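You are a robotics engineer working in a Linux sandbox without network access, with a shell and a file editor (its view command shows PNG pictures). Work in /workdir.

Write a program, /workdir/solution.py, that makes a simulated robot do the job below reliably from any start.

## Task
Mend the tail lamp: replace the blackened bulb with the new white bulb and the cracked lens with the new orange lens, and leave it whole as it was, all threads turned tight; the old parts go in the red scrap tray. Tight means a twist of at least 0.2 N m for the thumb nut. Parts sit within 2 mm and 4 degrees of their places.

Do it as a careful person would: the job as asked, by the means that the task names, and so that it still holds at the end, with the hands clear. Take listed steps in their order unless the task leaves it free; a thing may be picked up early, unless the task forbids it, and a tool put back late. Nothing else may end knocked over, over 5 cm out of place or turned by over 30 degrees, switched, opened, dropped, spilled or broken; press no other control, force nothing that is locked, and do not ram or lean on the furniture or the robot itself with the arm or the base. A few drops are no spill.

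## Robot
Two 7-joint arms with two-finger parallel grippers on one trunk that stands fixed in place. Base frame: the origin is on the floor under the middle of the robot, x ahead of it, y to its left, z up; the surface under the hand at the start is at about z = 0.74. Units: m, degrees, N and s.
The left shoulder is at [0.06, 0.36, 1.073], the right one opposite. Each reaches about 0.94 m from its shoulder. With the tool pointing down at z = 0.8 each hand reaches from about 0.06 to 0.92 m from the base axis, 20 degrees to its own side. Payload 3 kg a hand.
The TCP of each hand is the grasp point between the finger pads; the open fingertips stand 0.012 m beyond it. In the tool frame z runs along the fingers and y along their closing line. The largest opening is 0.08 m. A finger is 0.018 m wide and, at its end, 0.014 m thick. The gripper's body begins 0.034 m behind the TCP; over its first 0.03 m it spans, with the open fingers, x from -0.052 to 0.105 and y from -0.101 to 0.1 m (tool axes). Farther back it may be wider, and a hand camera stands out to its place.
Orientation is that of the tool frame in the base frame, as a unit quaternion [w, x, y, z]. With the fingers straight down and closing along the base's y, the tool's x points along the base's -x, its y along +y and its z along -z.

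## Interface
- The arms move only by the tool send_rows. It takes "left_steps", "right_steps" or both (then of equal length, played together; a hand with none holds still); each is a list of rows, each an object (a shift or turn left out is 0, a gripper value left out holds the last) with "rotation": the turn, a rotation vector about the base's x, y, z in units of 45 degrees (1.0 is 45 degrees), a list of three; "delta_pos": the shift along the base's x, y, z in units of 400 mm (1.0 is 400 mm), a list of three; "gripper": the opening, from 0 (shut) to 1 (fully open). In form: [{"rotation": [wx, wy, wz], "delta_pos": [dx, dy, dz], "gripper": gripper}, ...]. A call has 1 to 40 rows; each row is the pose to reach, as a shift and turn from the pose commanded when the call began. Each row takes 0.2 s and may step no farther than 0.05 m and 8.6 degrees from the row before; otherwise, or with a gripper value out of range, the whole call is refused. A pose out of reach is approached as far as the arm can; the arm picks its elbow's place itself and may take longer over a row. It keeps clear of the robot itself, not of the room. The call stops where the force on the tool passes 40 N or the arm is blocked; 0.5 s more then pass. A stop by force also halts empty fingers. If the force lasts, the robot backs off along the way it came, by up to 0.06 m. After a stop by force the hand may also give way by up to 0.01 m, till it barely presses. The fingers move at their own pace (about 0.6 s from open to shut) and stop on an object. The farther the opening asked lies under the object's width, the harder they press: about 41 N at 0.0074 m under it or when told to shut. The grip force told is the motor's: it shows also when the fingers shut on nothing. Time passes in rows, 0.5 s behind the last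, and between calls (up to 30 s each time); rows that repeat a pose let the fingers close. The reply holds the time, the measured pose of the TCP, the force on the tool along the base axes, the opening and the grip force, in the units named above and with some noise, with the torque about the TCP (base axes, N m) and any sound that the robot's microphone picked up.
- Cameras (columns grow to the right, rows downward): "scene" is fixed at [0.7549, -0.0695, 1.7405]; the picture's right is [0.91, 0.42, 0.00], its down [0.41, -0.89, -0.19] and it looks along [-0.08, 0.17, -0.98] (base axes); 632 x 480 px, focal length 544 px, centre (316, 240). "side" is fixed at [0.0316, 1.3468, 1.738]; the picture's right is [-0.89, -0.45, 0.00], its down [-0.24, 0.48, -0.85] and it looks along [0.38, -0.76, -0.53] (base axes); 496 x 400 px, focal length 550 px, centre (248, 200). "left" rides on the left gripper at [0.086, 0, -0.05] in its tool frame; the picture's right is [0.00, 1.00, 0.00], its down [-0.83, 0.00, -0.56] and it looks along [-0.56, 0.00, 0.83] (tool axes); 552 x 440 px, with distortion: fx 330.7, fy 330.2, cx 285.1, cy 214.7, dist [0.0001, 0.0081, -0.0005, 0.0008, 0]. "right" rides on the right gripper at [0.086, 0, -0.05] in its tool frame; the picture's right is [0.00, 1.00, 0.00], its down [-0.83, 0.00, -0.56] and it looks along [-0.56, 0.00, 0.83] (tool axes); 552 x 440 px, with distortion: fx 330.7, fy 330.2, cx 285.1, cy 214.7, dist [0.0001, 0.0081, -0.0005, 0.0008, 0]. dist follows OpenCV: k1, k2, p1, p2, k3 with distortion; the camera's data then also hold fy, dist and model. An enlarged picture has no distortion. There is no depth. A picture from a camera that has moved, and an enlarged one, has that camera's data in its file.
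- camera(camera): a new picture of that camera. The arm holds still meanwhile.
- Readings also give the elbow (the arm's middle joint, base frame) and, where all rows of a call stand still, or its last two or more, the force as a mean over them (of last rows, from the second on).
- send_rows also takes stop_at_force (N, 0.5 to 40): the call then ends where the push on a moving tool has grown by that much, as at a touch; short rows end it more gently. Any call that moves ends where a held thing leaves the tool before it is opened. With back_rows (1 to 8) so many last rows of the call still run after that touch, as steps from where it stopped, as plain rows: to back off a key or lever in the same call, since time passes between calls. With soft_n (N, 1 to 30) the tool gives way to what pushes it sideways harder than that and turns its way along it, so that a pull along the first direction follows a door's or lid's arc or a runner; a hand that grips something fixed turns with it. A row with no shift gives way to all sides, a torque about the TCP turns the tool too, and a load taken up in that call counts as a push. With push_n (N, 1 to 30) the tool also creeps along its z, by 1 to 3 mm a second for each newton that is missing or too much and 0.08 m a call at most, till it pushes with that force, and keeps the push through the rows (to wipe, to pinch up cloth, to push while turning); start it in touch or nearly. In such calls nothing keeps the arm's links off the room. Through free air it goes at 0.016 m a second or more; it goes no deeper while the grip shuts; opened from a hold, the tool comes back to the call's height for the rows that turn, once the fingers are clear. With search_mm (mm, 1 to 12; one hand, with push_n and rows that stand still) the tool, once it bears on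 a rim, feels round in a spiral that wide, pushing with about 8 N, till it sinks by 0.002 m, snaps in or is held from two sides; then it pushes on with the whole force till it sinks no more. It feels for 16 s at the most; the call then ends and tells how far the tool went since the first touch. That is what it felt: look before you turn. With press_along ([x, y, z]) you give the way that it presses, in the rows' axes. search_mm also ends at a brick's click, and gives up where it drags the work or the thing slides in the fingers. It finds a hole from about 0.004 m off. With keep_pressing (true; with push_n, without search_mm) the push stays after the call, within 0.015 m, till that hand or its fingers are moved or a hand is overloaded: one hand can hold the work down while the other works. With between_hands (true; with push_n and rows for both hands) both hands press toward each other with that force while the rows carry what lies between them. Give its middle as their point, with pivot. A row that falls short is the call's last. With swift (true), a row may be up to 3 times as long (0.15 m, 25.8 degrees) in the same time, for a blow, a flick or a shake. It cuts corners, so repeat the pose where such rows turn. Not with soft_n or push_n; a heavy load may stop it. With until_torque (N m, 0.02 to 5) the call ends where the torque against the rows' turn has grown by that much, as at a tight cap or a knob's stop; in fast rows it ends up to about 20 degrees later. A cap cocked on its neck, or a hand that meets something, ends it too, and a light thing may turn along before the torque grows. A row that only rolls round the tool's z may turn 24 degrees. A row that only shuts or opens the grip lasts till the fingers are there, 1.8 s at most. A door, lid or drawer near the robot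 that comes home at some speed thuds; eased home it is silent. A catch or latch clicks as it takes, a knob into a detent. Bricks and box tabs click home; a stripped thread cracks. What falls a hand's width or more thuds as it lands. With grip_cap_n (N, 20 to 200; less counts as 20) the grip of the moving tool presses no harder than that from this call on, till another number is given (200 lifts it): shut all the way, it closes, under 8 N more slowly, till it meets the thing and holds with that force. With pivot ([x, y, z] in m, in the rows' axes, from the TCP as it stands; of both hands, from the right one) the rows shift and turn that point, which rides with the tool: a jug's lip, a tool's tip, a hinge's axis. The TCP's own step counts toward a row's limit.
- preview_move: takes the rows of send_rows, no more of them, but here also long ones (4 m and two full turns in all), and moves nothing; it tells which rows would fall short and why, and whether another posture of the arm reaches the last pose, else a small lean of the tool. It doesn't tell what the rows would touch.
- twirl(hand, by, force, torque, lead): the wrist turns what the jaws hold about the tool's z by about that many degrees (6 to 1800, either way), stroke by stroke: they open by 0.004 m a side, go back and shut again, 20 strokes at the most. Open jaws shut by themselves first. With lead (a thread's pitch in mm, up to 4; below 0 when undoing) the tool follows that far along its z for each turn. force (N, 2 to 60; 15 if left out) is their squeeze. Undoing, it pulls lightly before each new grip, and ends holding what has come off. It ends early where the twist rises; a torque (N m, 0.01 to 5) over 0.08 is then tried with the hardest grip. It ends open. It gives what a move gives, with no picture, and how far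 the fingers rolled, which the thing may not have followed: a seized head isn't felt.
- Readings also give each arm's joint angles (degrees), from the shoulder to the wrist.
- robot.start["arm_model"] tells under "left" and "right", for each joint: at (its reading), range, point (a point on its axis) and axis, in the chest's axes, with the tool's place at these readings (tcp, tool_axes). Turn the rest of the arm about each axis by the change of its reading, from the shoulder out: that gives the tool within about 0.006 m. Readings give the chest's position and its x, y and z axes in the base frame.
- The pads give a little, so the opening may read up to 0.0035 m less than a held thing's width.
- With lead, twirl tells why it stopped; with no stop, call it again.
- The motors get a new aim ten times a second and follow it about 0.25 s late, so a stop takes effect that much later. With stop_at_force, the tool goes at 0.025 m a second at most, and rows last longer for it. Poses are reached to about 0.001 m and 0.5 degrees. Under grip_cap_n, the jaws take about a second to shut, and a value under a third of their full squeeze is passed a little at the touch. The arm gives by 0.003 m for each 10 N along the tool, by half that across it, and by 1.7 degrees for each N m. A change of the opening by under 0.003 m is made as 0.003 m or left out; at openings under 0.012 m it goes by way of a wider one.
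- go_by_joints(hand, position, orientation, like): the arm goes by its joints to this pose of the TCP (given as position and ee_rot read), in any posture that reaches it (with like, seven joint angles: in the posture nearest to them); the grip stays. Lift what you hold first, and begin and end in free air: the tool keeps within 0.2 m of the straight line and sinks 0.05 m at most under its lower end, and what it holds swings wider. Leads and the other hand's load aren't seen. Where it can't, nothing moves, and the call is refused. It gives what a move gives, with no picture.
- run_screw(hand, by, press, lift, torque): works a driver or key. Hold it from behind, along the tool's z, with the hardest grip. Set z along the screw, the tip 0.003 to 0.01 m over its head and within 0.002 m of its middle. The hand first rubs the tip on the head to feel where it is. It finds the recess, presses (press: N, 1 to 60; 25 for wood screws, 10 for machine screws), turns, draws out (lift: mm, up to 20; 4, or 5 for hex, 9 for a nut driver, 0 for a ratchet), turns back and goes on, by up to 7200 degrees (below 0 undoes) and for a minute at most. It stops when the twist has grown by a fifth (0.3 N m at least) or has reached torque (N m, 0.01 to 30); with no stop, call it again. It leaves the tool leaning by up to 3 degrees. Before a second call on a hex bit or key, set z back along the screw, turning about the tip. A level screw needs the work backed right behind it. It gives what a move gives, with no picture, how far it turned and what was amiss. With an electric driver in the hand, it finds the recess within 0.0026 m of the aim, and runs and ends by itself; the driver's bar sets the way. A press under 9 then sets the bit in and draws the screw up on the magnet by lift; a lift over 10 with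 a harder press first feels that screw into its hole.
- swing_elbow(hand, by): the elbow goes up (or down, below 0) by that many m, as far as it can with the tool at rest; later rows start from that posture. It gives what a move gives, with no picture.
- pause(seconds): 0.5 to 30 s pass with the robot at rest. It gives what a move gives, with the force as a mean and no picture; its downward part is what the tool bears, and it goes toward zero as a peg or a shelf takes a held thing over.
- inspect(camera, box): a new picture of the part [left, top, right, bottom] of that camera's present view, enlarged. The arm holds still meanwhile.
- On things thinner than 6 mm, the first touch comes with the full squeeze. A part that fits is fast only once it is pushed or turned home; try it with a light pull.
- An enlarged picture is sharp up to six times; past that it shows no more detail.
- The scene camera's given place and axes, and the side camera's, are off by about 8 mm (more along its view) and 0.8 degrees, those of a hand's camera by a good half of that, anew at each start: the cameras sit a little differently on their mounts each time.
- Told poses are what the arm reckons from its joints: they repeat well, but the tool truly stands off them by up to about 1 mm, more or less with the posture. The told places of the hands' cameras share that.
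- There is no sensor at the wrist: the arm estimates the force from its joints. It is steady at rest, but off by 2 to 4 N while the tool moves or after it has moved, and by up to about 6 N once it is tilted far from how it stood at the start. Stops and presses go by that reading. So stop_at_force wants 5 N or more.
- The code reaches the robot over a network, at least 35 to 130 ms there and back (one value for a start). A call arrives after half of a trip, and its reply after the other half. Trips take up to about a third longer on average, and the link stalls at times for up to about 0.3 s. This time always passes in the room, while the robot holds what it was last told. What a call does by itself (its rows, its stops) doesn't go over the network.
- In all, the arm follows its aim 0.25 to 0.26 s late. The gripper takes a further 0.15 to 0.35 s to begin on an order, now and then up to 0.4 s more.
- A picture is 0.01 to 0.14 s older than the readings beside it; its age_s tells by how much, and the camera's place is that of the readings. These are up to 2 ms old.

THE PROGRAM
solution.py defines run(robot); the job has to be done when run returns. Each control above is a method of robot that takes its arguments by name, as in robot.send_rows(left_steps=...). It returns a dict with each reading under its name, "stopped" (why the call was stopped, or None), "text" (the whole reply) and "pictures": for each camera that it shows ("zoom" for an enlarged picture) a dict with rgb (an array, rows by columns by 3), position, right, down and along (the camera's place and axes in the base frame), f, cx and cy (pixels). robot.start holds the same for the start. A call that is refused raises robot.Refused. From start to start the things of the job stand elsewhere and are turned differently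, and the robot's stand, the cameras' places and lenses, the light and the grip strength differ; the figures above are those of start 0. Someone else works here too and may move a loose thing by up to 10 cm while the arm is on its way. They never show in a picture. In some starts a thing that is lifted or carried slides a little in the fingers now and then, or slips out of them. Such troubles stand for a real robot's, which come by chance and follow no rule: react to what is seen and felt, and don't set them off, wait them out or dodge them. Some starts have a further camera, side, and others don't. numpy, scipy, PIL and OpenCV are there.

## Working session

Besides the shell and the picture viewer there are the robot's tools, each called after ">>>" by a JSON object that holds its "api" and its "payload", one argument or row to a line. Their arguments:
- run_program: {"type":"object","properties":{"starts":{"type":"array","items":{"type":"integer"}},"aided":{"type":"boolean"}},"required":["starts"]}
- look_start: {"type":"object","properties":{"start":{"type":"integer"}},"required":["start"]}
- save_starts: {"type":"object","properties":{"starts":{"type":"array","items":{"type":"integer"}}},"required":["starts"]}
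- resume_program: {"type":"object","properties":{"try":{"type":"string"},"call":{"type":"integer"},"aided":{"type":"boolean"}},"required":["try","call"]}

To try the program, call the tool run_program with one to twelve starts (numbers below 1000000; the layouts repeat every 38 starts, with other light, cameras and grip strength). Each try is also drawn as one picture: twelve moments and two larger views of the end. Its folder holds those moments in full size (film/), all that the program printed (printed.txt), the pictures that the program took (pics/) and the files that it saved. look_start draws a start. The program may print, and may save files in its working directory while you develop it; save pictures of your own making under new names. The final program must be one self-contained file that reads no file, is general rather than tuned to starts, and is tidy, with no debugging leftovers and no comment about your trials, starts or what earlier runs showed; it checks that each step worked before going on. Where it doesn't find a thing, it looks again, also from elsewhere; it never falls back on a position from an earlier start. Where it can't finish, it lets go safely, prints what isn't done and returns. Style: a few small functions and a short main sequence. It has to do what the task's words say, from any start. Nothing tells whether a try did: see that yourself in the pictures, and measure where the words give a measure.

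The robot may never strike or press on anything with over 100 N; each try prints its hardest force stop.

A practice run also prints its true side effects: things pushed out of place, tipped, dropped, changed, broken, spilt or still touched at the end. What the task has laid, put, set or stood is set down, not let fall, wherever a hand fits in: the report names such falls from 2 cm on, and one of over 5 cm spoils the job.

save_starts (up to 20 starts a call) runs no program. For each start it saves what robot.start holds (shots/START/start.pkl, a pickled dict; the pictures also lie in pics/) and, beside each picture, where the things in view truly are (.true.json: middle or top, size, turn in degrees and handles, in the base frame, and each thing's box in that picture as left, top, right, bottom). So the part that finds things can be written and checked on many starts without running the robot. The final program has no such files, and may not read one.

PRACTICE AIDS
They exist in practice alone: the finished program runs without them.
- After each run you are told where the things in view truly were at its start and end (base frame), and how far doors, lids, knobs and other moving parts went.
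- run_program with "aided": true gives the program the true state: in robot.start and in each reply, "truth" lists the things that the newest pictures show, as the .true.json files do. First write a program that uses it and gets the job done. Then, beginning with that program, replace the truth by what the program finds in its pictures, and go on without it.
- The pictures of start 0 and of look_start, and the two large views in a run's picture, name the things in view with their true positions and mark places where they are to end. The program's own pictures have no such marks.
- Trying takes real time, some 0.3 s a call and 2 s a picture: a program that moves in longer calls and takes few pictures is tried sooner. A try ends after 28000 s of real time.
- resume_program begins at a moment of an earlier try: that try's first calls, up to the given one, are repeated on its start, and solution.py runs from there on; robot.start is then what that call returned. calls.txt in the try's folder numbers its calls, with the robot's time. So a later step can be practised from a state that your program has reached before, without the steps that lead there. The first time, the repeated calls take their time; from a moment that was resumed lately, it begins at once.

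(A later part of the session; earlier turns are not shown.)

View /workdir/tmp/m.png

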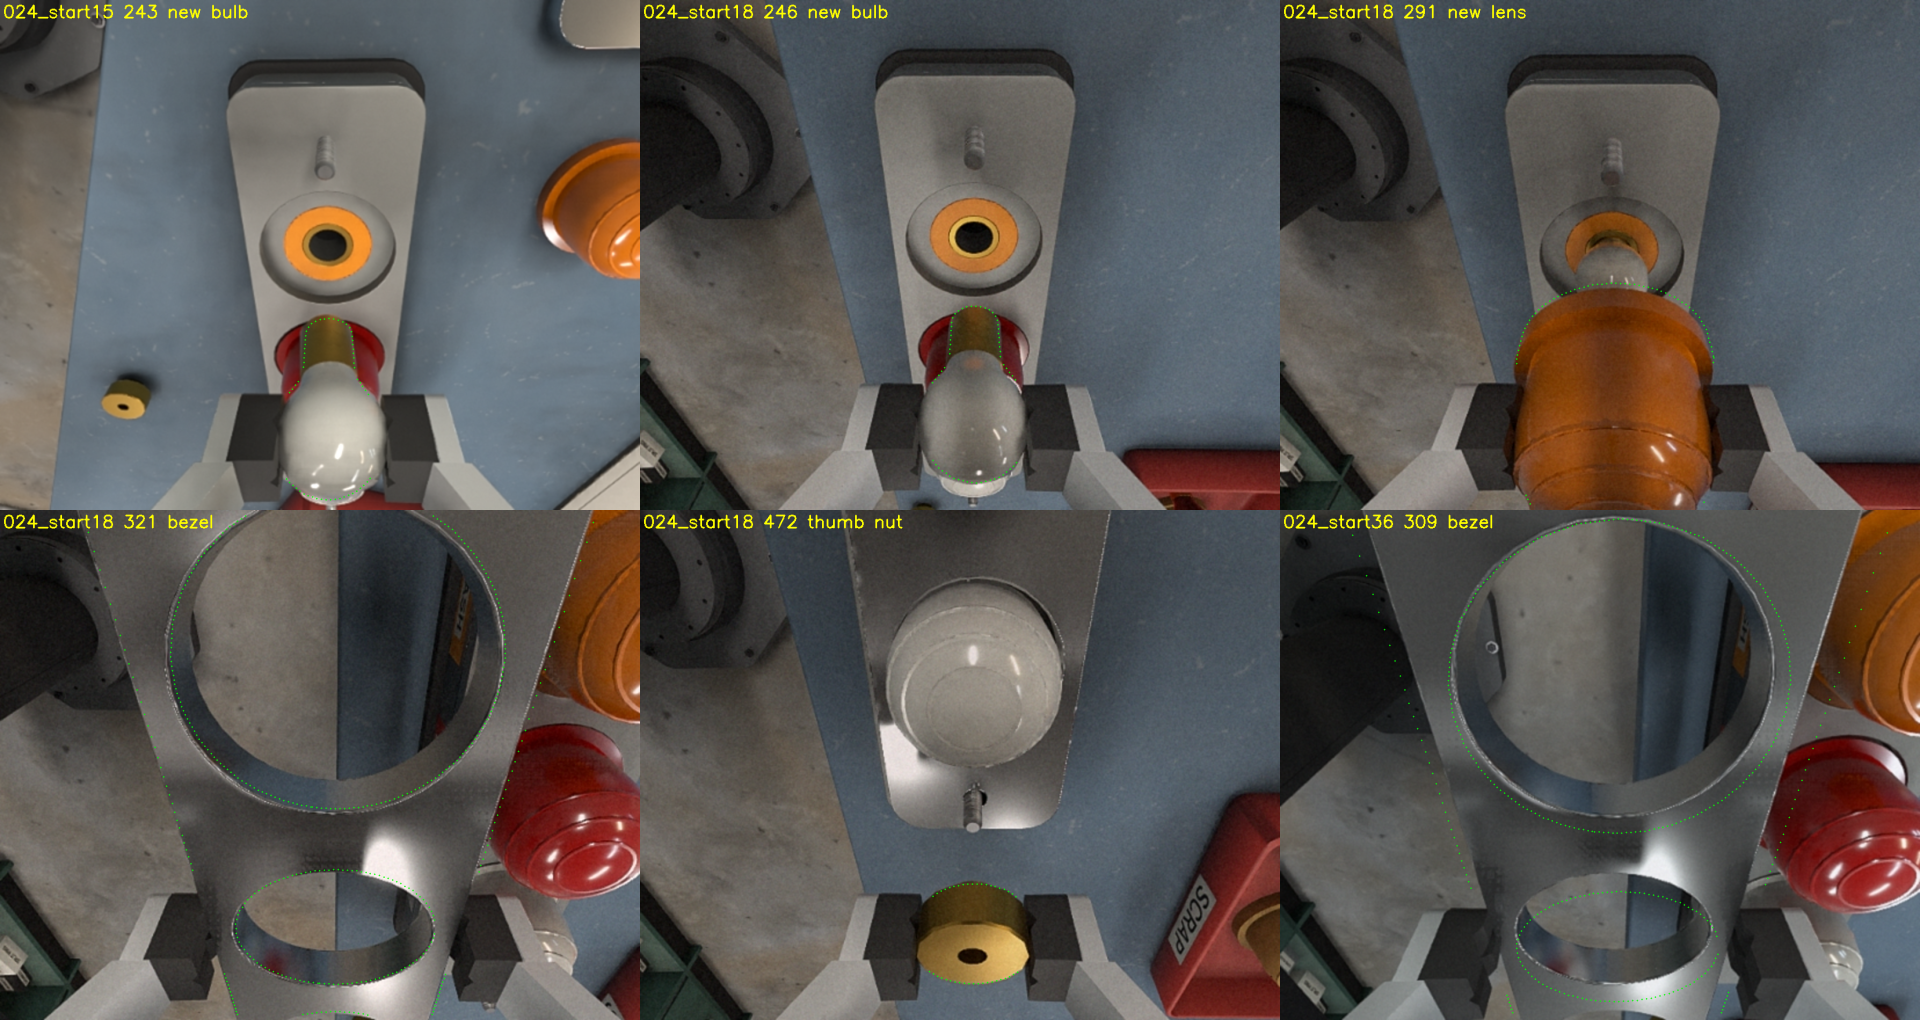

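```bash
cd /workdir && wc -l dev/*.py && cat dev/p1.py dev/p2.py
```

```text
  106 dev/dbg.py
   17 dev/e1.py
   17 dev/e10.py
   16 dev/e11.py
   17 dev/e12.py
   34 dev/e13.py
   27 dev/e14.py
   17 dev/e2.py
   20 dev/e3.py
   39 dev/e4.py
   15 dev/e5.py
   14 dev/e6.py
   20 dev/e7.py
   17 dev/e8.py
   24 dev/e9.py
   52 dev/lib0.py
   69 dev/lib1.py
   69 dev/lib2.py
  172 dev/p1.py
  128 dev/p2.py
  302 dev/p3.py
  345 dev/p4.py
  286 dev/p5.py
   20 dev/x1.py
 1843 total
"""Mends the tail lamp: new bulb and new lens in, the old ones into the scrap tray."""
from contextlib import suppress
from dataclasses import dataclass, field

import cv2
import numpy as np
from scipy import ndimage
from scipy.spatial.transform import Rotation

UP = np.array([0.0, 0.0, 1.0])
TABLE = 0.74
TABLE_RGB = np.array([96.0, 114.0, 130.0])


class Trouble(Exception):
    """A step didn't go as it should."""


# ---------------------------------------------------------------- geometry

def unit(degrees):
    return np.array([np.cos(np.radians(degrees)), np.sin(np.radians(degrees)), 0.0])


def heading(vector):
    return np.degrees(np.arctan2(vector[1], vector[0]))


def wrap(degrees):
    return (degrees + 180) % 360 - 180


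def at(point, z):
    return np.array([point[0], point[1], z])


def apart(a, b):
    return np.hypot(a[0] - b[0], a[1] - b[1])


def turn(yaw, tilt=(0, 0, 0)):
    """A turn about the vertical, then a tilt (a level rotation vector), both in degrees."""
    return Rotation.from_rotvec(tilt, degrees=True) * Rotation.from_euler("z", yaw, degrees=True)


def attitude(yaw, lean=0.0):
    """The tool pointing down and leaning toward the heading yaw; its camera is on the opposite side."""
    return Rotation.from_euler("yz", [180 - lean, yaw], degrees=True)


def placed(points, pose):
    """Points of a thing at its pose: x, y, z of its foot, yaw, tilt about x and about y."""
    return turn(pose[3], [*pose[4:], 0]).apply(points) + pose[:3]


def pose_at(point, yaw=0.0):
    return np.array([*point[:3], yaw, 0.0, 0.0])


def in_place(pose, goal, distance=0.012, angle=6):
    return apart(pose, goal) < distance and abs(wrap(pose[3] - goal[3])) < angle


def ring(radius, z, x=0.0, count=32):
    angles = np.linspace(0, 2 * np.pi, count, endpoint=False)
    return np.c_[x + radius * np.cos(angles), radius * np.sin(angles), np.full(count, z)]


def disc(radius, z, x=0.0):
    return np.vstack([ring(radius, z, x, 12), ring(radius * 0.6, z, x, 8)])


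def lathe(profile, x=0.0):
    return np.vstack([ring(radius, z, x) for radius, z in profile])


def slab(length, width, corner, *heights):
    arc = ring(corner, 0.0, count=24)[:7] + [length / 2 - corner, width / 2 - corner, 0]
    rim = np.vstack([arc * [x, y, 1] for x in (1, -1) for y in (1, -1)])
    return np.vstack([rim + z * UP for z in heights])


def grid(xs, ys, zs):
    return np.stack(np.meshgrid(xs, ys, zs, indexing="ij"), -1).reshape(-1, 3)


def frame(length, width, z):
    xs, ys = np.linspace(-length / 2, length / 2, 9), np.linspace(-width / 2, width / 2, 5)
    return np.vstack([grid(xs, ys[[0, -1]], [z]), grid(xs[[0, -1]], ys[1:-1], [z])])


def subdivided(corners, step):
    """A way through these poses (x, y, z, yaw, lean) in steps that the arm accepts."""
    legs = [corners[:1]]
    for start, end in zip(corners, corners[1:]):
        count = max(np.linalg.norm((end - start)[:3]) / step, np.linalg.norm((end - start)[3:]) / 7.5)
        legs.append(np.linspace(start, end, int(np.ceil(count)) + 1)[1:])
    return np.vstack(legs)


# ---------------------------------------------------------------- seeing

def finger_solids(opening):
    """Both fingers as convex pieces in the tool frame."""
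    sections = [(0.0125, -0.001, 0.0150), (-0.011, -0.001, 0.0165), (-0.012, 0.004, 0.0185), (-0.045, 0.012, 0.034)]
    cuts = [grid([-0.0105, 0.0105], [opening / 2 + inner, opening / 2 + outer], [z]) for z, inner, outer in sections]
    return [np.vstack(cuts[k:k + 2]) * [1, side, 1] for side in (1, -1) for k in (0, 2)]


def colour_masks(rgb):
    hue, saturation, value = cv2.split(cv2.cvtColor(rgb / 255, cv2.COLOR_RGB2HSV))
    hue = wrap(hue)
    blueness = (rgb[..., 2] - rgb[..., 0]) / (rgb[..., 2] + rgb[..., 0] + 8)
    table = (blueness > 0.07) & (blueness < 0.27) & (abs(hue + 152) < 25) & (value > 0.16)
    warm = (hue > 17) & (hue < 65) & (saturation > 0.33)
    orange = warm & (hue < 34) & (saturation > 0.68)
    red = (abs(hue) < 15) & (saturation > 0.35)
    return {"table": table, "thing": ~table, "warm": warm, "cool": ~warm, "red": red, "not red": ~red,
            "orange": orange, "tan": warm & ~orange, "brass": warm & (hue > 37),
            "pale": (saturation < 0.17) & (value > 0.36) & ~table, "dark": (value < 0.3) & (saturation < 0.35) & ~table}


class View:
    """One picture of a hand's camera, undistorted and balanced on the table's colour."""

    def __init__(self, hand, picture, see_load=False):
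        self.hand, self.tool, self.tcp = hand, hand.rot, hand.pos
        self.axes = np.array([picture["right"], picture["down"], picture["along"]], float)
        self.place = np.array(picture["position"], float)
        self.focal = np.array([picture["f"], picture.get("fy", picture["f"])])
        self.centre = np.array([picture["cx"], picture["cy"]])
        matrix = np.vstack([np.c_[np.diag(self.focal), self.centre], UP])
        maps = cv2.initUndistortRectifyMap(matrix, np.array(picture.get("dist", [0.0] * 5)), None, matrix,
                                           picture["rgb"].shape[1::-1], cv2.CV_32FC1)
        rgb = cv2.remap(np.float32(picture["rgb"]), *maps, cv2.INTER_LINEAR, borderMode=cv2.BORDER_REPLICATE)
        if hand.gain is None:
            hand.gain = table_gain(rgb)
        rgb = cv2.GaussianBlur(np.float32(rgb * hand.gain), (0, 0), 0.8)
        self.shades = rgb @ np.float32([[0.2, 1, 0], [0.2, -1, 1], [0.2, 0, -1]])
        clear = np.ones(rgb.shape[:2], np.uint8)
        for solid in finger_solids(hand.opening) + ([] if see_load else hand.load_solids()):
            corners = self.pixels(self.tool.apply(solid) + self.tcp)
            cv2.fillConvexPoly(clear, cv2.convexHull(np.int32(corners)), 0)
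        margin = 5 if hand.mount.any() else 35
        self.clear = np.pad(cv2.erode(clear, np.ones((margin, margin), np.uint8))[4:-4, 4:-4], 4) > 0
        self.colours = {name: mask & self.clear for name, mask in colour_masks(rgb).items()}

    def pixels(self, points, mount=None):
        mount = self.hand.mount if mount is None else mount
        axes = Rotation.from_rotvec(mount[3:], degrees=True).as_matrix()
        local = ((points - self.place) @ self.axes.T - mount[:3]) @ axes
        return local[..., :2] / np.maximum(local[..., 2:], 0.005) * self.focal + self.centre

    def index(self, pixels):
        last = np.array(self.clear.shape[::-1]) - 1
        columns, rows = np.moveaxis(np.clip(np.rint(pixels), 0, last).astype(int), -1, 0)
        return rows, columns


def table_gain(rgb):
    middle = rgb[100:300, 100:450].reshape(-1, 3)
    blueness = (middle[:, 2] + 4) / (middle[:, 0] + 4)
    return TABLE_RGB / np.median(middle[blueness >= np.percentile(blueness, 50)], 0)


def share(views, colour, points):
    """How much of each set of points (last two axes) shows this colour; hidden points count little."""
    hits = seen = 0
    for view in views:
        index = view.index(view.pixels(points))
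        hits, seen = hits + view.colours[colour][index].sum(-1), seen + view.clear[index].sum(-1)
    return hits / np.maximum(seen, 0.6 * points.shape[-2])


@dataclass(eq=False)
class Shape:
    """How a thing looks: colour marks to find it by, and convex solids with their layers to fit it by."""
    round_marks: list
    solids: list
    turning_marks: list = ()
    period: int = 0
    least: float = 0.45
    rest: float = 0.0

    @property
    def points(self):
        return np.vstack([np.zeros(3), *(points for points, _ in self.solids)])


def sifted(views, marks, spots, scores, least, yaw=0.0):
    for colour, points in marks:
        scores = scores * share(views, colour, spots[:, None] + turn(yaw).apply(points))
        spots, scores = spots[scores > least], scores[scores > least]
    return spots, scores


def find(views, shape, near=None, radius=0.13, floor=TABLE):
    """The pose at which the shape's marks best match the pictures, or None."""
    low, high = ([0.3, -0.5], [1.05, 0.75]) if near is None else (near[:2] - radius, near[:2] + radius)
    spots = grid(*(np.arange(a, b, 0.003) for a, b in zip(low, high)), [floor + shape.rest])
    colour, points = shape.round_marks[0]
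    spots = spots[share(views, colour, spots[:, None] + points[::7]) > 0]
    candidates = sifted(views, shape.round_marks, spots, 1.0, shape.least)
    best, pose = shape.least, None
    for yaw in range(0, shape.period + 1, 4):
        spots, scores = sifted(views, shape.turning_marks, *candidates, 0.95 * best, yaw)
        if len(spots) and scores.max() > best:
            best, top = scores.max(), spots[scores.argmax()]
            pose = pose_at(spots[(scores > 0.95 * best) & (np.linalg.norm(spots - top, axis=1) < 0.03)].mean(0), yaw)
    return pose


def outline(view, solids, pose, mount):
    """Points on the visible outlines of the solids, and the outlines' normals in the picture."""
    hulls = []
    for points, layer in solids:
        pixels = view.pixels(placed(points, pose), mount)
        order = cv2.convexHull(np.float32(pixels), returnPoints=False)[:, 0]
        hulls.append((points[order], pixels[order], layer))
    found, normals = [], []
    for points, pixels, layer in hulls:
        sides = np.roll(pixels, -1, 0) - pixels
        lengths = np.linalg.norm(sides, axis=1) + 1e-9
        ends = np.r_[0, np.cumsum(lengths)]
        stations = np.interp(np.arange(0, ends[-1] - 0.01, max(4, ends[-1] / 400)), ends, np.arange(len(ends)))
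        k, part = stations.astype(int), stations[:, None] % 1
        samples = points[k] + part * (np.roll(points, -1, 0) - points)[k]
        spots = view.pixels(placed(samples, pose), mount)
        keep = view.clear[view.index(spots)]
        for other_points, other, other_layer in hulls:
            if other_points is not points and other_layer >= layer:
                keep &= ~covered(other, spots)
        found.append(samples[keep])
        normals.append((sides[:, ::-1] * [1, -1] / lengths[:, None])[k][keep])
    return np.vstack(found), np.vstack(normals)


def covered(hull, spots, margin=2.0):
    sides = np.roll(hull, -1, 0) - hull
    outward = sides[:, ::-1] * [1, -1] / (np.linalg.norm(sides, axis=1, keepdims=True) + 1e-9)
    return (spots @ outward.T - (hull * outward).sum(1) < margin).all(1)


def edges(view, spots, normals, reach):
    """The clearest colour edge within reach pixels along each normal, and how clear it is."""
    steps = np.arange(-reach - 1, reach + 1.1, 0.5)
    lines = np.float32(spots[:, None] + normals[:, None] * steps[:, None])
    shades = cv2.remap(view.shades, lines[..., 0], lines[..., 1], cv2.INTER_LINEAR, borderMode=cv2.BORDER_REPLICATE)
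    slope = np.linalg.norm(shades[:, 2:] - shades[:, :-2], axis=2) * view.clear[view.index(lines[:, 1:-1])]
    before, middle, after, steps = slope[:, :-2], slope[:, 1:-1], slope[:, 2:], steps[2:-2]
    peaks = middle * (middle >= before) * (middle > after) * (before * after > 0)
    pick = np.arange(len(spots)), (peaks * np.exp(-(steps / reach) ** 2)).argmax(1)
    offset = steps[pick[1]] + 0.25 * (after - before)[pick] / np.maximum((2 * middle - before - after)[pick], 1e-3)
    return spots + normals * np.clip(offset, -reach, reach)[:, None], np.clip((peaks[pick] - 1.5) / 5, 0, 1)


def fit(views, solids, pose, slack, mount_slack=(0,) * 6, reaches=(12, 8, 5, 3, 2, 2)):
    """Moves the pose, and the camera's mount if allowed, till the outlines lie on edges.

    Returns the pose, the mount and the share of the outline that found an edge."""
    start = np.r_[pose, views[0].hand.mount]
    slack = np.r_[slack, mount_slack]
    basis = np.diag(slack)[slack > 0]
    moved, matched = np.zeros(len(basis)), 0.0
    for reach in reaches:
        now, pairs = start + moved @ basis, []
        for view in views:
            points, normals = outline(view, solids, now[:6], now[6:])
            if len(points):
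                pairs.append((view, points, normals,
                              *edges(view, view.pixels(placed(points, now[:6]), now[6:]), normals, reach)))
        if sum(len(pair[1]) for pair in pairs) < 12:
            break
        clarity = np.concatenate([pair[4] for pair in pairs])

        def misses(change):
            state = start + change @ basis
            return np.concatenate([((view.pixels(placed(points, state[:6]), state[6:]) - found) * normals).sum(1)
                                   for view, points, normals, found, _ in pairs])

        miss = misses(moved)
        slopes = np.array([misses(moved + 0.01 * step) - miss for step in np.eye(len(basis))]).T / 0.01
        step = np.zeros(len(basis))
        for _ in range(6):
            weights = 0.2 * clarity / (1 + ((miss + slopes @ step) / (0.35 * reach)) ** 2)
            step = -np.linalg.solve(slopes.T * weights @ slopes + np.eye(len(basis)), slopes.T * weights @ miss + moved)
        moved = moved + step
        matched = np.mean((abs(miss + slopes @ step) < 1.2) & (clarity > 0.3))
    result = start + moved @ basis
    return result[:6], result[6:], matched


def best_fit(views, solids, pose, slack):
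    """Fits from the pose, and from beside it if that doesn't match well; returns the best pose and its match."""
    best = pose, 0.0
    for offset in ([0, 0], [1, 0], [0, 1], [-1, 0], [0, -1]):
        if best[1] < 0.8:
            fine, _, matched = fit(views, solids, pose + np.r_[offset, np.zeros(4)] * 0.004, slack)
            best = (fine, matched) if matched > best[1] + 0.03 else best
    return best
```

```bash
cd /workdir && cat dev/p3.py
```

```text
# ---------------------------------------------------------------- the things

STUD, SOCKET, FINGERTIP = 0.106, -0.062, 0.012
FACE, BEZEL_TOP, LENS_SEAT, LENS_TOP, TRAY_FLOOR = 0.028, 0.038, 0.022, 0.062, 0.004
LAMP_FOOT = frame(0.256, 0.072, 0.0)
LENS_DOME = [(0.0219, 0.024), (0.0206, 0.032), (0.017, 0.037), (0.010, 0.040)]
LENS_SOLIDS = [(lathe([(0.026, 0.0), (0.026, 0.005)]), 0), (lathe([(0.022, 0.005)] + LENS_DOME), 0)]
GLOBE = lathe([(0.013 * np.cos(a), 0.013 * np.sin(a)) for a in np.linspace(-1.4, 1.4, 15)])
BULB_SOLIDS = [(np.vstack([GLOBE, ring(0.007, -0.015)]), 0), (lathe([(0.007, -0.031), (0.007, -0.015)]), 0)]
ON_ITS_SIDE = Rotation.from_euler("y", -80, degrees=True)


def lens_shapes(colour):
    return [Shape([(colour, disc(0.015, 0.022)), ("cool", ring(0.04, 0.02)), ("table", ring(0.04, 0.008))], LENS_SOLIDS)]


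def bulb_shapes(colour):
    """Standing, and lying with its base toward its yaw; the origin is the middle of the globe."""
    globe = [(colour, disc(0.009, 0.0)), ("table", ring(0.02, 0.0))]
    base = [("warm", ON_ITS_SIDE.apply(grid([0.0], [-0.004, 0.0, 0.004], [-0.028, -0.024, -0.02])))]
    lying = [(ON_ITS_SIDE.apply(points), 0) for points, _ in BULB_SOLIDS]
    return [Shape(globe, BULB_SOLIDS, least=0.3, rest=0.031), Shape(globe, lying, base, 360, least=0.25, rest=0.013)]


NUT = Shape([("brass", disc(0.0095, 0.011)), ("table", ring(0.021, 0.008))],
            [(lathe([(0.0126, 0.0055), (0.0126, 0.0145), (0.012, 0.0153)]), 0)], least=0.55)
BEZEL = Shape([("thing", ring(0.026, 0.01)), ("table", disc(0.012, 0.01))],
              [(slab(0.24, 0.057, 0.012, 0.0102), 0)] + [(ring(0.023, 0.0102, x), 1) for x in (SOCKET, 0, -SOCKET)],
              [("thing", grid([-0.114, -0.094, -0.031, 0.031, 0.094, 0.114], [-0.018, 0.018], [0.01])),
               ("table", np.vstack([disc(0.012, 0.01, SOCKET), disc(0.012, 0.01, -SOCKET)]))], 180, least=0.25)
TRAY = Shape([("red", ring(0.048, 0.015))],
             [(np.vstack([slab(0.16, 0.12, 0.008, 0.03), slab(0.156, 0.116, 0.008, 0.002)]), 0)],
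             [("red", frame(0.145, 0.105, 0.026)), ("not red", frame(0.185, 0.145, 0.02))], 180, least=0.3)
LAMP = Shape([("red", disc(0.014, 0.052)), ("not red", ring(0.04, 0.04))], [],
             [("pale", disc(0.014, 0.052, -SOCKET)), ("thing", frame(0.23, 0.05, FACE)),
              ("table", frame(0.3, 0.12, 0.015))], 360, least=0.25)


@dataclass(eq=False)
class Part:
    """A loose thing: its shapes, how wide and how high it is gripped, its seat in the lamp, and where it is."""
    name: str
    shapes: list
    width: float = 0.0
    grip: float = 0.0
    seat: tuple = (0.0, 0.0, 0.0)
    place: str = "table"
    pose: np.ndarray = None
    shape: Shape = field(init=False)

    def __post_init__(self):
        self.shape = self.shapes[0]

    @property
    def lying(self):
        return self.shape is not self.shapes[0]

    def outline(self):
        return placed(self.shape.points, self.pose)


def measure(views, part, near=None, radius=0.13):
    """Looks for the part on the table, and notes its pose if it is there."""
    best, pose, shape = 0.5, None, None
    for candidate in part.shapes:
        rough = find(views, candidate, near, radius)
        if rough is not None:
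            fine, matched = best_fit(views, candidate.solids, rough, [0.004, 0.004, 0, 6 * bool(candidate.period), 0, 0])
            if matched > best:
                best, pose, shape = matched, fine, candidate
    if pose is None:
        return False
    if shape.period == 180 and part.pose is not None and abs(wrap(pose[3] - part.pose[3])) > 90:
        pose[3] -= 180
    part.pose, part.shape, part.place = pose, shape, "table"
    return True


# ---------------------------------------------------------------- moving

class Hand:
    """One arm: its readings, its camera, what it holds, and its moves."""

    def __init__(self, robot, name, readings):
        self.robot, self.name, self.readings = robot, name, readings
        self.side = 1 if name == "left" else -1
        self.shoulder = np.array([0.06, 0.36 * self.side, 1.073])
        self.rest = np.array([0.4, 0.42 * self.side, 1.04])
        self.other, self.gain, self.mount, self.heard = None, None, np.zeros(6), ""
        self.load, self.hang, self.load_turn, self.load_stance = None, None, None, None

    @property
    def pos(self):
        return np.array(self.readings[f"{self.name}_position"])

    @property
    def rot(self):
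        return Rotation.from_quat(np.roll(self.readings[f"{self.name}_ee_rot"], -1))

    @property
    def opening(self):
        return self.readings[f"{self.name}_gripper_width"]

    @property
    def push(self):
        return self.readings[f"{self.name}_force"][2]

    @property
    def askew(self):
        return abs(self.readings[f"{self.name}_joint angles"][2])

    @property
    def stance(self):
        yaw, pitch, _ = (self.rot * attitude(0).inv()).as_euler("ZYX", degrees=True)
        return self.unwound(self.pos, yaw), -pitch

    def bearing(self, points):
        return heading((points[..., :2] - self.shoulder[:2]).T)

    def twist(self, points, yaw):
        """How far this yaw lies from the middle of the wrist's range."""
        return wrap(yaw - self.bearing(points) + 45 * self.side)

    def unwound(self, point, yaw):
        return self.bearing(point) - 45 * self.side + self.twist(point, yaw)

    def along(self, pose):
        """The easier of the two yaws along a long thing."""
        return pose[3] + 180 * (abs(self.twist(pose, pose[3])) > 110)

    def strain(self, points, yaw, lean=0.0):
        """Zero well within the arm's reach and the wrist's turn, one at their ends, and fast growing beyond."""
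        along = attitude(yaw, lean).apply(UP)
        flange = points - 0.207 * along - self.shoulder
        deep = flange @ along
        stretch = np.hypot(deep, np.sqrt((flange ** 2).sum(-1) - deep ** 2) - 0.088)
        return np.maximum(0, np.maximum((stretch - 0.66) / 0.052, (abs(self.twist(points, yaw)) - 125) / 28)) ** 4

    def within_reach(self, point, radius=0.75):
        centre = at(self.shoulder, point[2])
        return centre + (point - centre) * min(1.0, radius / apart(point, centre))

    def load_solids(self, grown=1.12):
        if self.load is None:
            return []
        return [self.load_turn.apply(points) * grown + self.hang for points, _ in self.load.shape.solids]

    def over_spot(self, rot):
        """Where the TCP stands, from the spot on which the load touches down."""
        if self.load is None:
            return np.zeros(3)
        return -at(rot.apply(self.hang), rot.apply(np.vstack([self.hang, *self.load_solids(1.0)]))[:, 2].min())

    def picture(self):
        return self.robot.camera(camera=self.name)["pictures"][self.name]

    def send(self, rows, **options):
        """Plays rows of (shift, turn, opening); a stop that wasn't asked for, or a lost load, is trouble."""
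        steps = [{"delta_pos": (np.array(shift) / 0.4).tolist(), "rotation": (np.array(spin) / 45).tolist(),
                  **({} if opening is None else {"gripper": float(np.clip(opening / 0.08, 0, 1))})}
                 for shift, spin, opening in rows]
        try:
            reply = self.robot.send_rows(**{f"{self.name}_steps": steps}, **options)
        except self.robot.Refused as refusal:
            raise Trouble(f"a move was refused: {refusal}")
        self.readings.update(reply)
        self.heard += str(reply.get("heard") or "")
        if self.load and ("left the tool" in (reply["stopped"] or "") or self.opening < self.load.width - 0.008):
            lost, self.load = self.load, None
            lost.place, lost.pose = "lost", pose_at(at(self.pos, TABLE), lost.pose[3])
            raise Trouble(f"the {lost.name} slipped out of the fingers")
        if reply["stopped"] and not {"stop_at_force", "until_torque", "push_n"} & set(options):
            raise Trouble(f"the {self.name} hand was stopped: {reply['stopped']}")
        return reply

    def way(self, point, yaw, lean, step):
        return subdivided(np.array([[*self.pos, *self.stance], [*point, self.unwound(point, yaw), lean]]), step)

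    def follow(self, way, opening=None, **options):
        """Goes along a way; tells whether it was stopped by a touch."""
        point, rot = self.pos, self.rot
        for first in range(1, len(way), 22):
            poses = [(row[:3], attitude(*row[3:])) for row in way[first:first + 22]]
            rows = [(p - point, (r * rot.inv()).as_rotvec(degrees=True), opening) for p, r in poses]
            if self.send(rows, **options)["stopped"]:
                return True
            point, rot = poses[-1]
        return False

    def go(self, point, yaw, lean=0.0, step=0.04, **options):
        return self.follow(self.way(point, yaw, lean, step), **options)

    def settle(self, point, yaw, lean=0.0):
        for _ in range(3):
            if np.linalg.norm(point - self.pos) > 0.0004 or abs(wrap(yaw - self.stance[0])) > 0.4:
                self.go(point, yaw, lean)

    def shift(self, by, step=0.03, hold=0, **options):
        count = int(np.linalg.norm(by) / step) + 1
        return self.send([(by * min(k / count, 1), np.zeros(3), None) for k in range(1, count + hold + 1)], **options)

    def touch_down(self, depth):
        """Goes down slowly; tells whether it met something."""
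        return bool(self.shift(-depth * UP, 0.002, stop_at_force=5)["stopped"])

    def press(self, force, step):
        """Bears down step by step till it pushes so much harder, or something snaps; returns the push gained."""
        before = self.push
        for _ in range(14):
            if self.push < before + force and "snap" not in self.heard:
                self.shift(-step * UP, hold=1)
        return self.push - before

    def grip(self, opening, **options):
        return self.send([(np.zeros(3), np.zeros(3), opening)], **options)

    def clasp(self, name, width, squeeze, spare=0.003):
        self.grip(0.0, grip_cap_n=squeeze)
        if not -0.003 < self.opening - width < spare:
            raise Trouble(f"the fingers didn't close on the {name}")

    def carry(self, part, stance):
        self.load, self.load_stance, part.place = part, stance, "hand"
        self.hang = self.rot.inv().apply(part.pose[:3] - self.pos) * [1, 0, 1]
        self.load_turn = self.rot.inv() * turn(part.pose[3])

    def let_go(self, by=0.016):
        self.load = None
        self.grip(min(0.08, self.opening + by))

    def back_off(self, by=0.045):
        self.shift(by * (0.6 * UP - 0.4 * self.rot.apply(UP)))

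    def retire(self):
        """Goes to its place of rest, and there brings an elbow that has strayed upright again."""
        if apart(self.pos, self.rest) > 0.05:
            homeward = self.pos + 0.06 * (self.rest - self.pos) / apart(self.rest, self.pos)
            self.go(at(homeward, max(self.pos[2], 0.95)), *self.stance)
            self.go(self.rest, 0.0, opening=0.08)
        if self.askew > 15:
            with suppress(self.robot.Refused):
                self.readings.update(self.robot.go_by_joints(hand=self.name, position=self.rest.tolist(),
                                                             orientation=[0, 0, 1, 0], like=[0, -35, 0, 156, 0, 58, 0]))


def hand_points(opening):
    """Points on the fingers, the gripper's body, its camera and the wrist, in the tool frame."""
    across = np.linspace(-0.101, 0.101, 15)
    return np.vstack([grid([-0.009, 0.009], np.outer([1, -1], [opening / 2, opening / 2 + 0.014]).ravel(), [0.012]),
                      grid([-0.034, -0.017, 0, 0.017, 0.034], across, [-0.034]), grid([-0.052, 0.052], across, [-0.064]),
                      grid([0.068, 0.086, 0.105], [-0.02, 0, 0.02], [-0.034]), ring(0.06, -0.12), ring(0.075, -0.2)])


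# ---------------------------------------------------------------- the table

class Room:
    """Which cells of the table have been seen bare."""
    CELL, CORNER, SIZE = 0.005, np.array([0.15, -0.65]), (210, 300)

    def __init__(self):
        xs, ys = (corner + self.CELL * np.arange(size) for corner, size in zip(self.CORNER, self.SIZE))
        self.cells = grid(xs, ys, [TABLE]).reshape(*self.SIZE, 3)
        self.bare = np.zeros(self.SIZE, bool)

    def index(self, points):
        cells = np.rint((points[..., :2] - self.CORNER) / self.CELL).astype(int)
        return tuple(np.moveaxis(np.clip(cells, 0, np.array(self.SIZE) - 1), -1, 0))

    def note(self, views, afresh=False):
        bare = self.bare & (not afresh)
        for view in views:
            seen = view.colours["table"][view.index(view.pixels(self.cells))]
            bare |= ndimage.binary_closing(ndimage.binary_opening(seen))
        patches, count = ndimage.label(bare)
        if count:
            self.bare = patches == np.bincount(patches[bare]).argmax()

    def past_edge(self, depth):
        """The cells that lie at least so far behind the table's near edge."""
        return self.cells[..., 0] > depth + (np.percentile(self.cells[self.bare][:, 0], 1) if self.bare.any() else np.inf)

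    def leaflet(self, known):
        """Heights of the leaflet: a wide covered area behind the table's near edge, which slopes back."""
        covered_area = ~self.bare & ~known & self.past_edge(0.2)
        wide = ndimage.distance_transform_edt(covered_area) * self.CELL > 0.085
        area = covered_area & (ndimage.distance_transform_edt(~wide) * self.CELL < 0.125)
        return np.minimum(2.1 * self.CELL * np.cumsum(area, 0), 0.27) * area

    def under(self, points, margin=0.0):
        """The cells under the convex outline of these points."""
        mask = np.zeros(self.SIZE, np.uint8)
        cv2.fillConvexPoly(mask, cv2.convexHull(np.int32(np.c_[self.index(points)[::-1]])), 1)
        return ndimage.distance_transform_edt(mask == 0) * self.CELL <= margin

    def depths(self, heights, points):
        """How deep each point lies in what stands on the table; below zero over it."""
        return heights[self.index(points)] + TABLE - points[..., 2]

    def overlap(self, heights, points):
        return np.maximum(self.depths(heights, points) - 0.001, 0).sum(-1)
```

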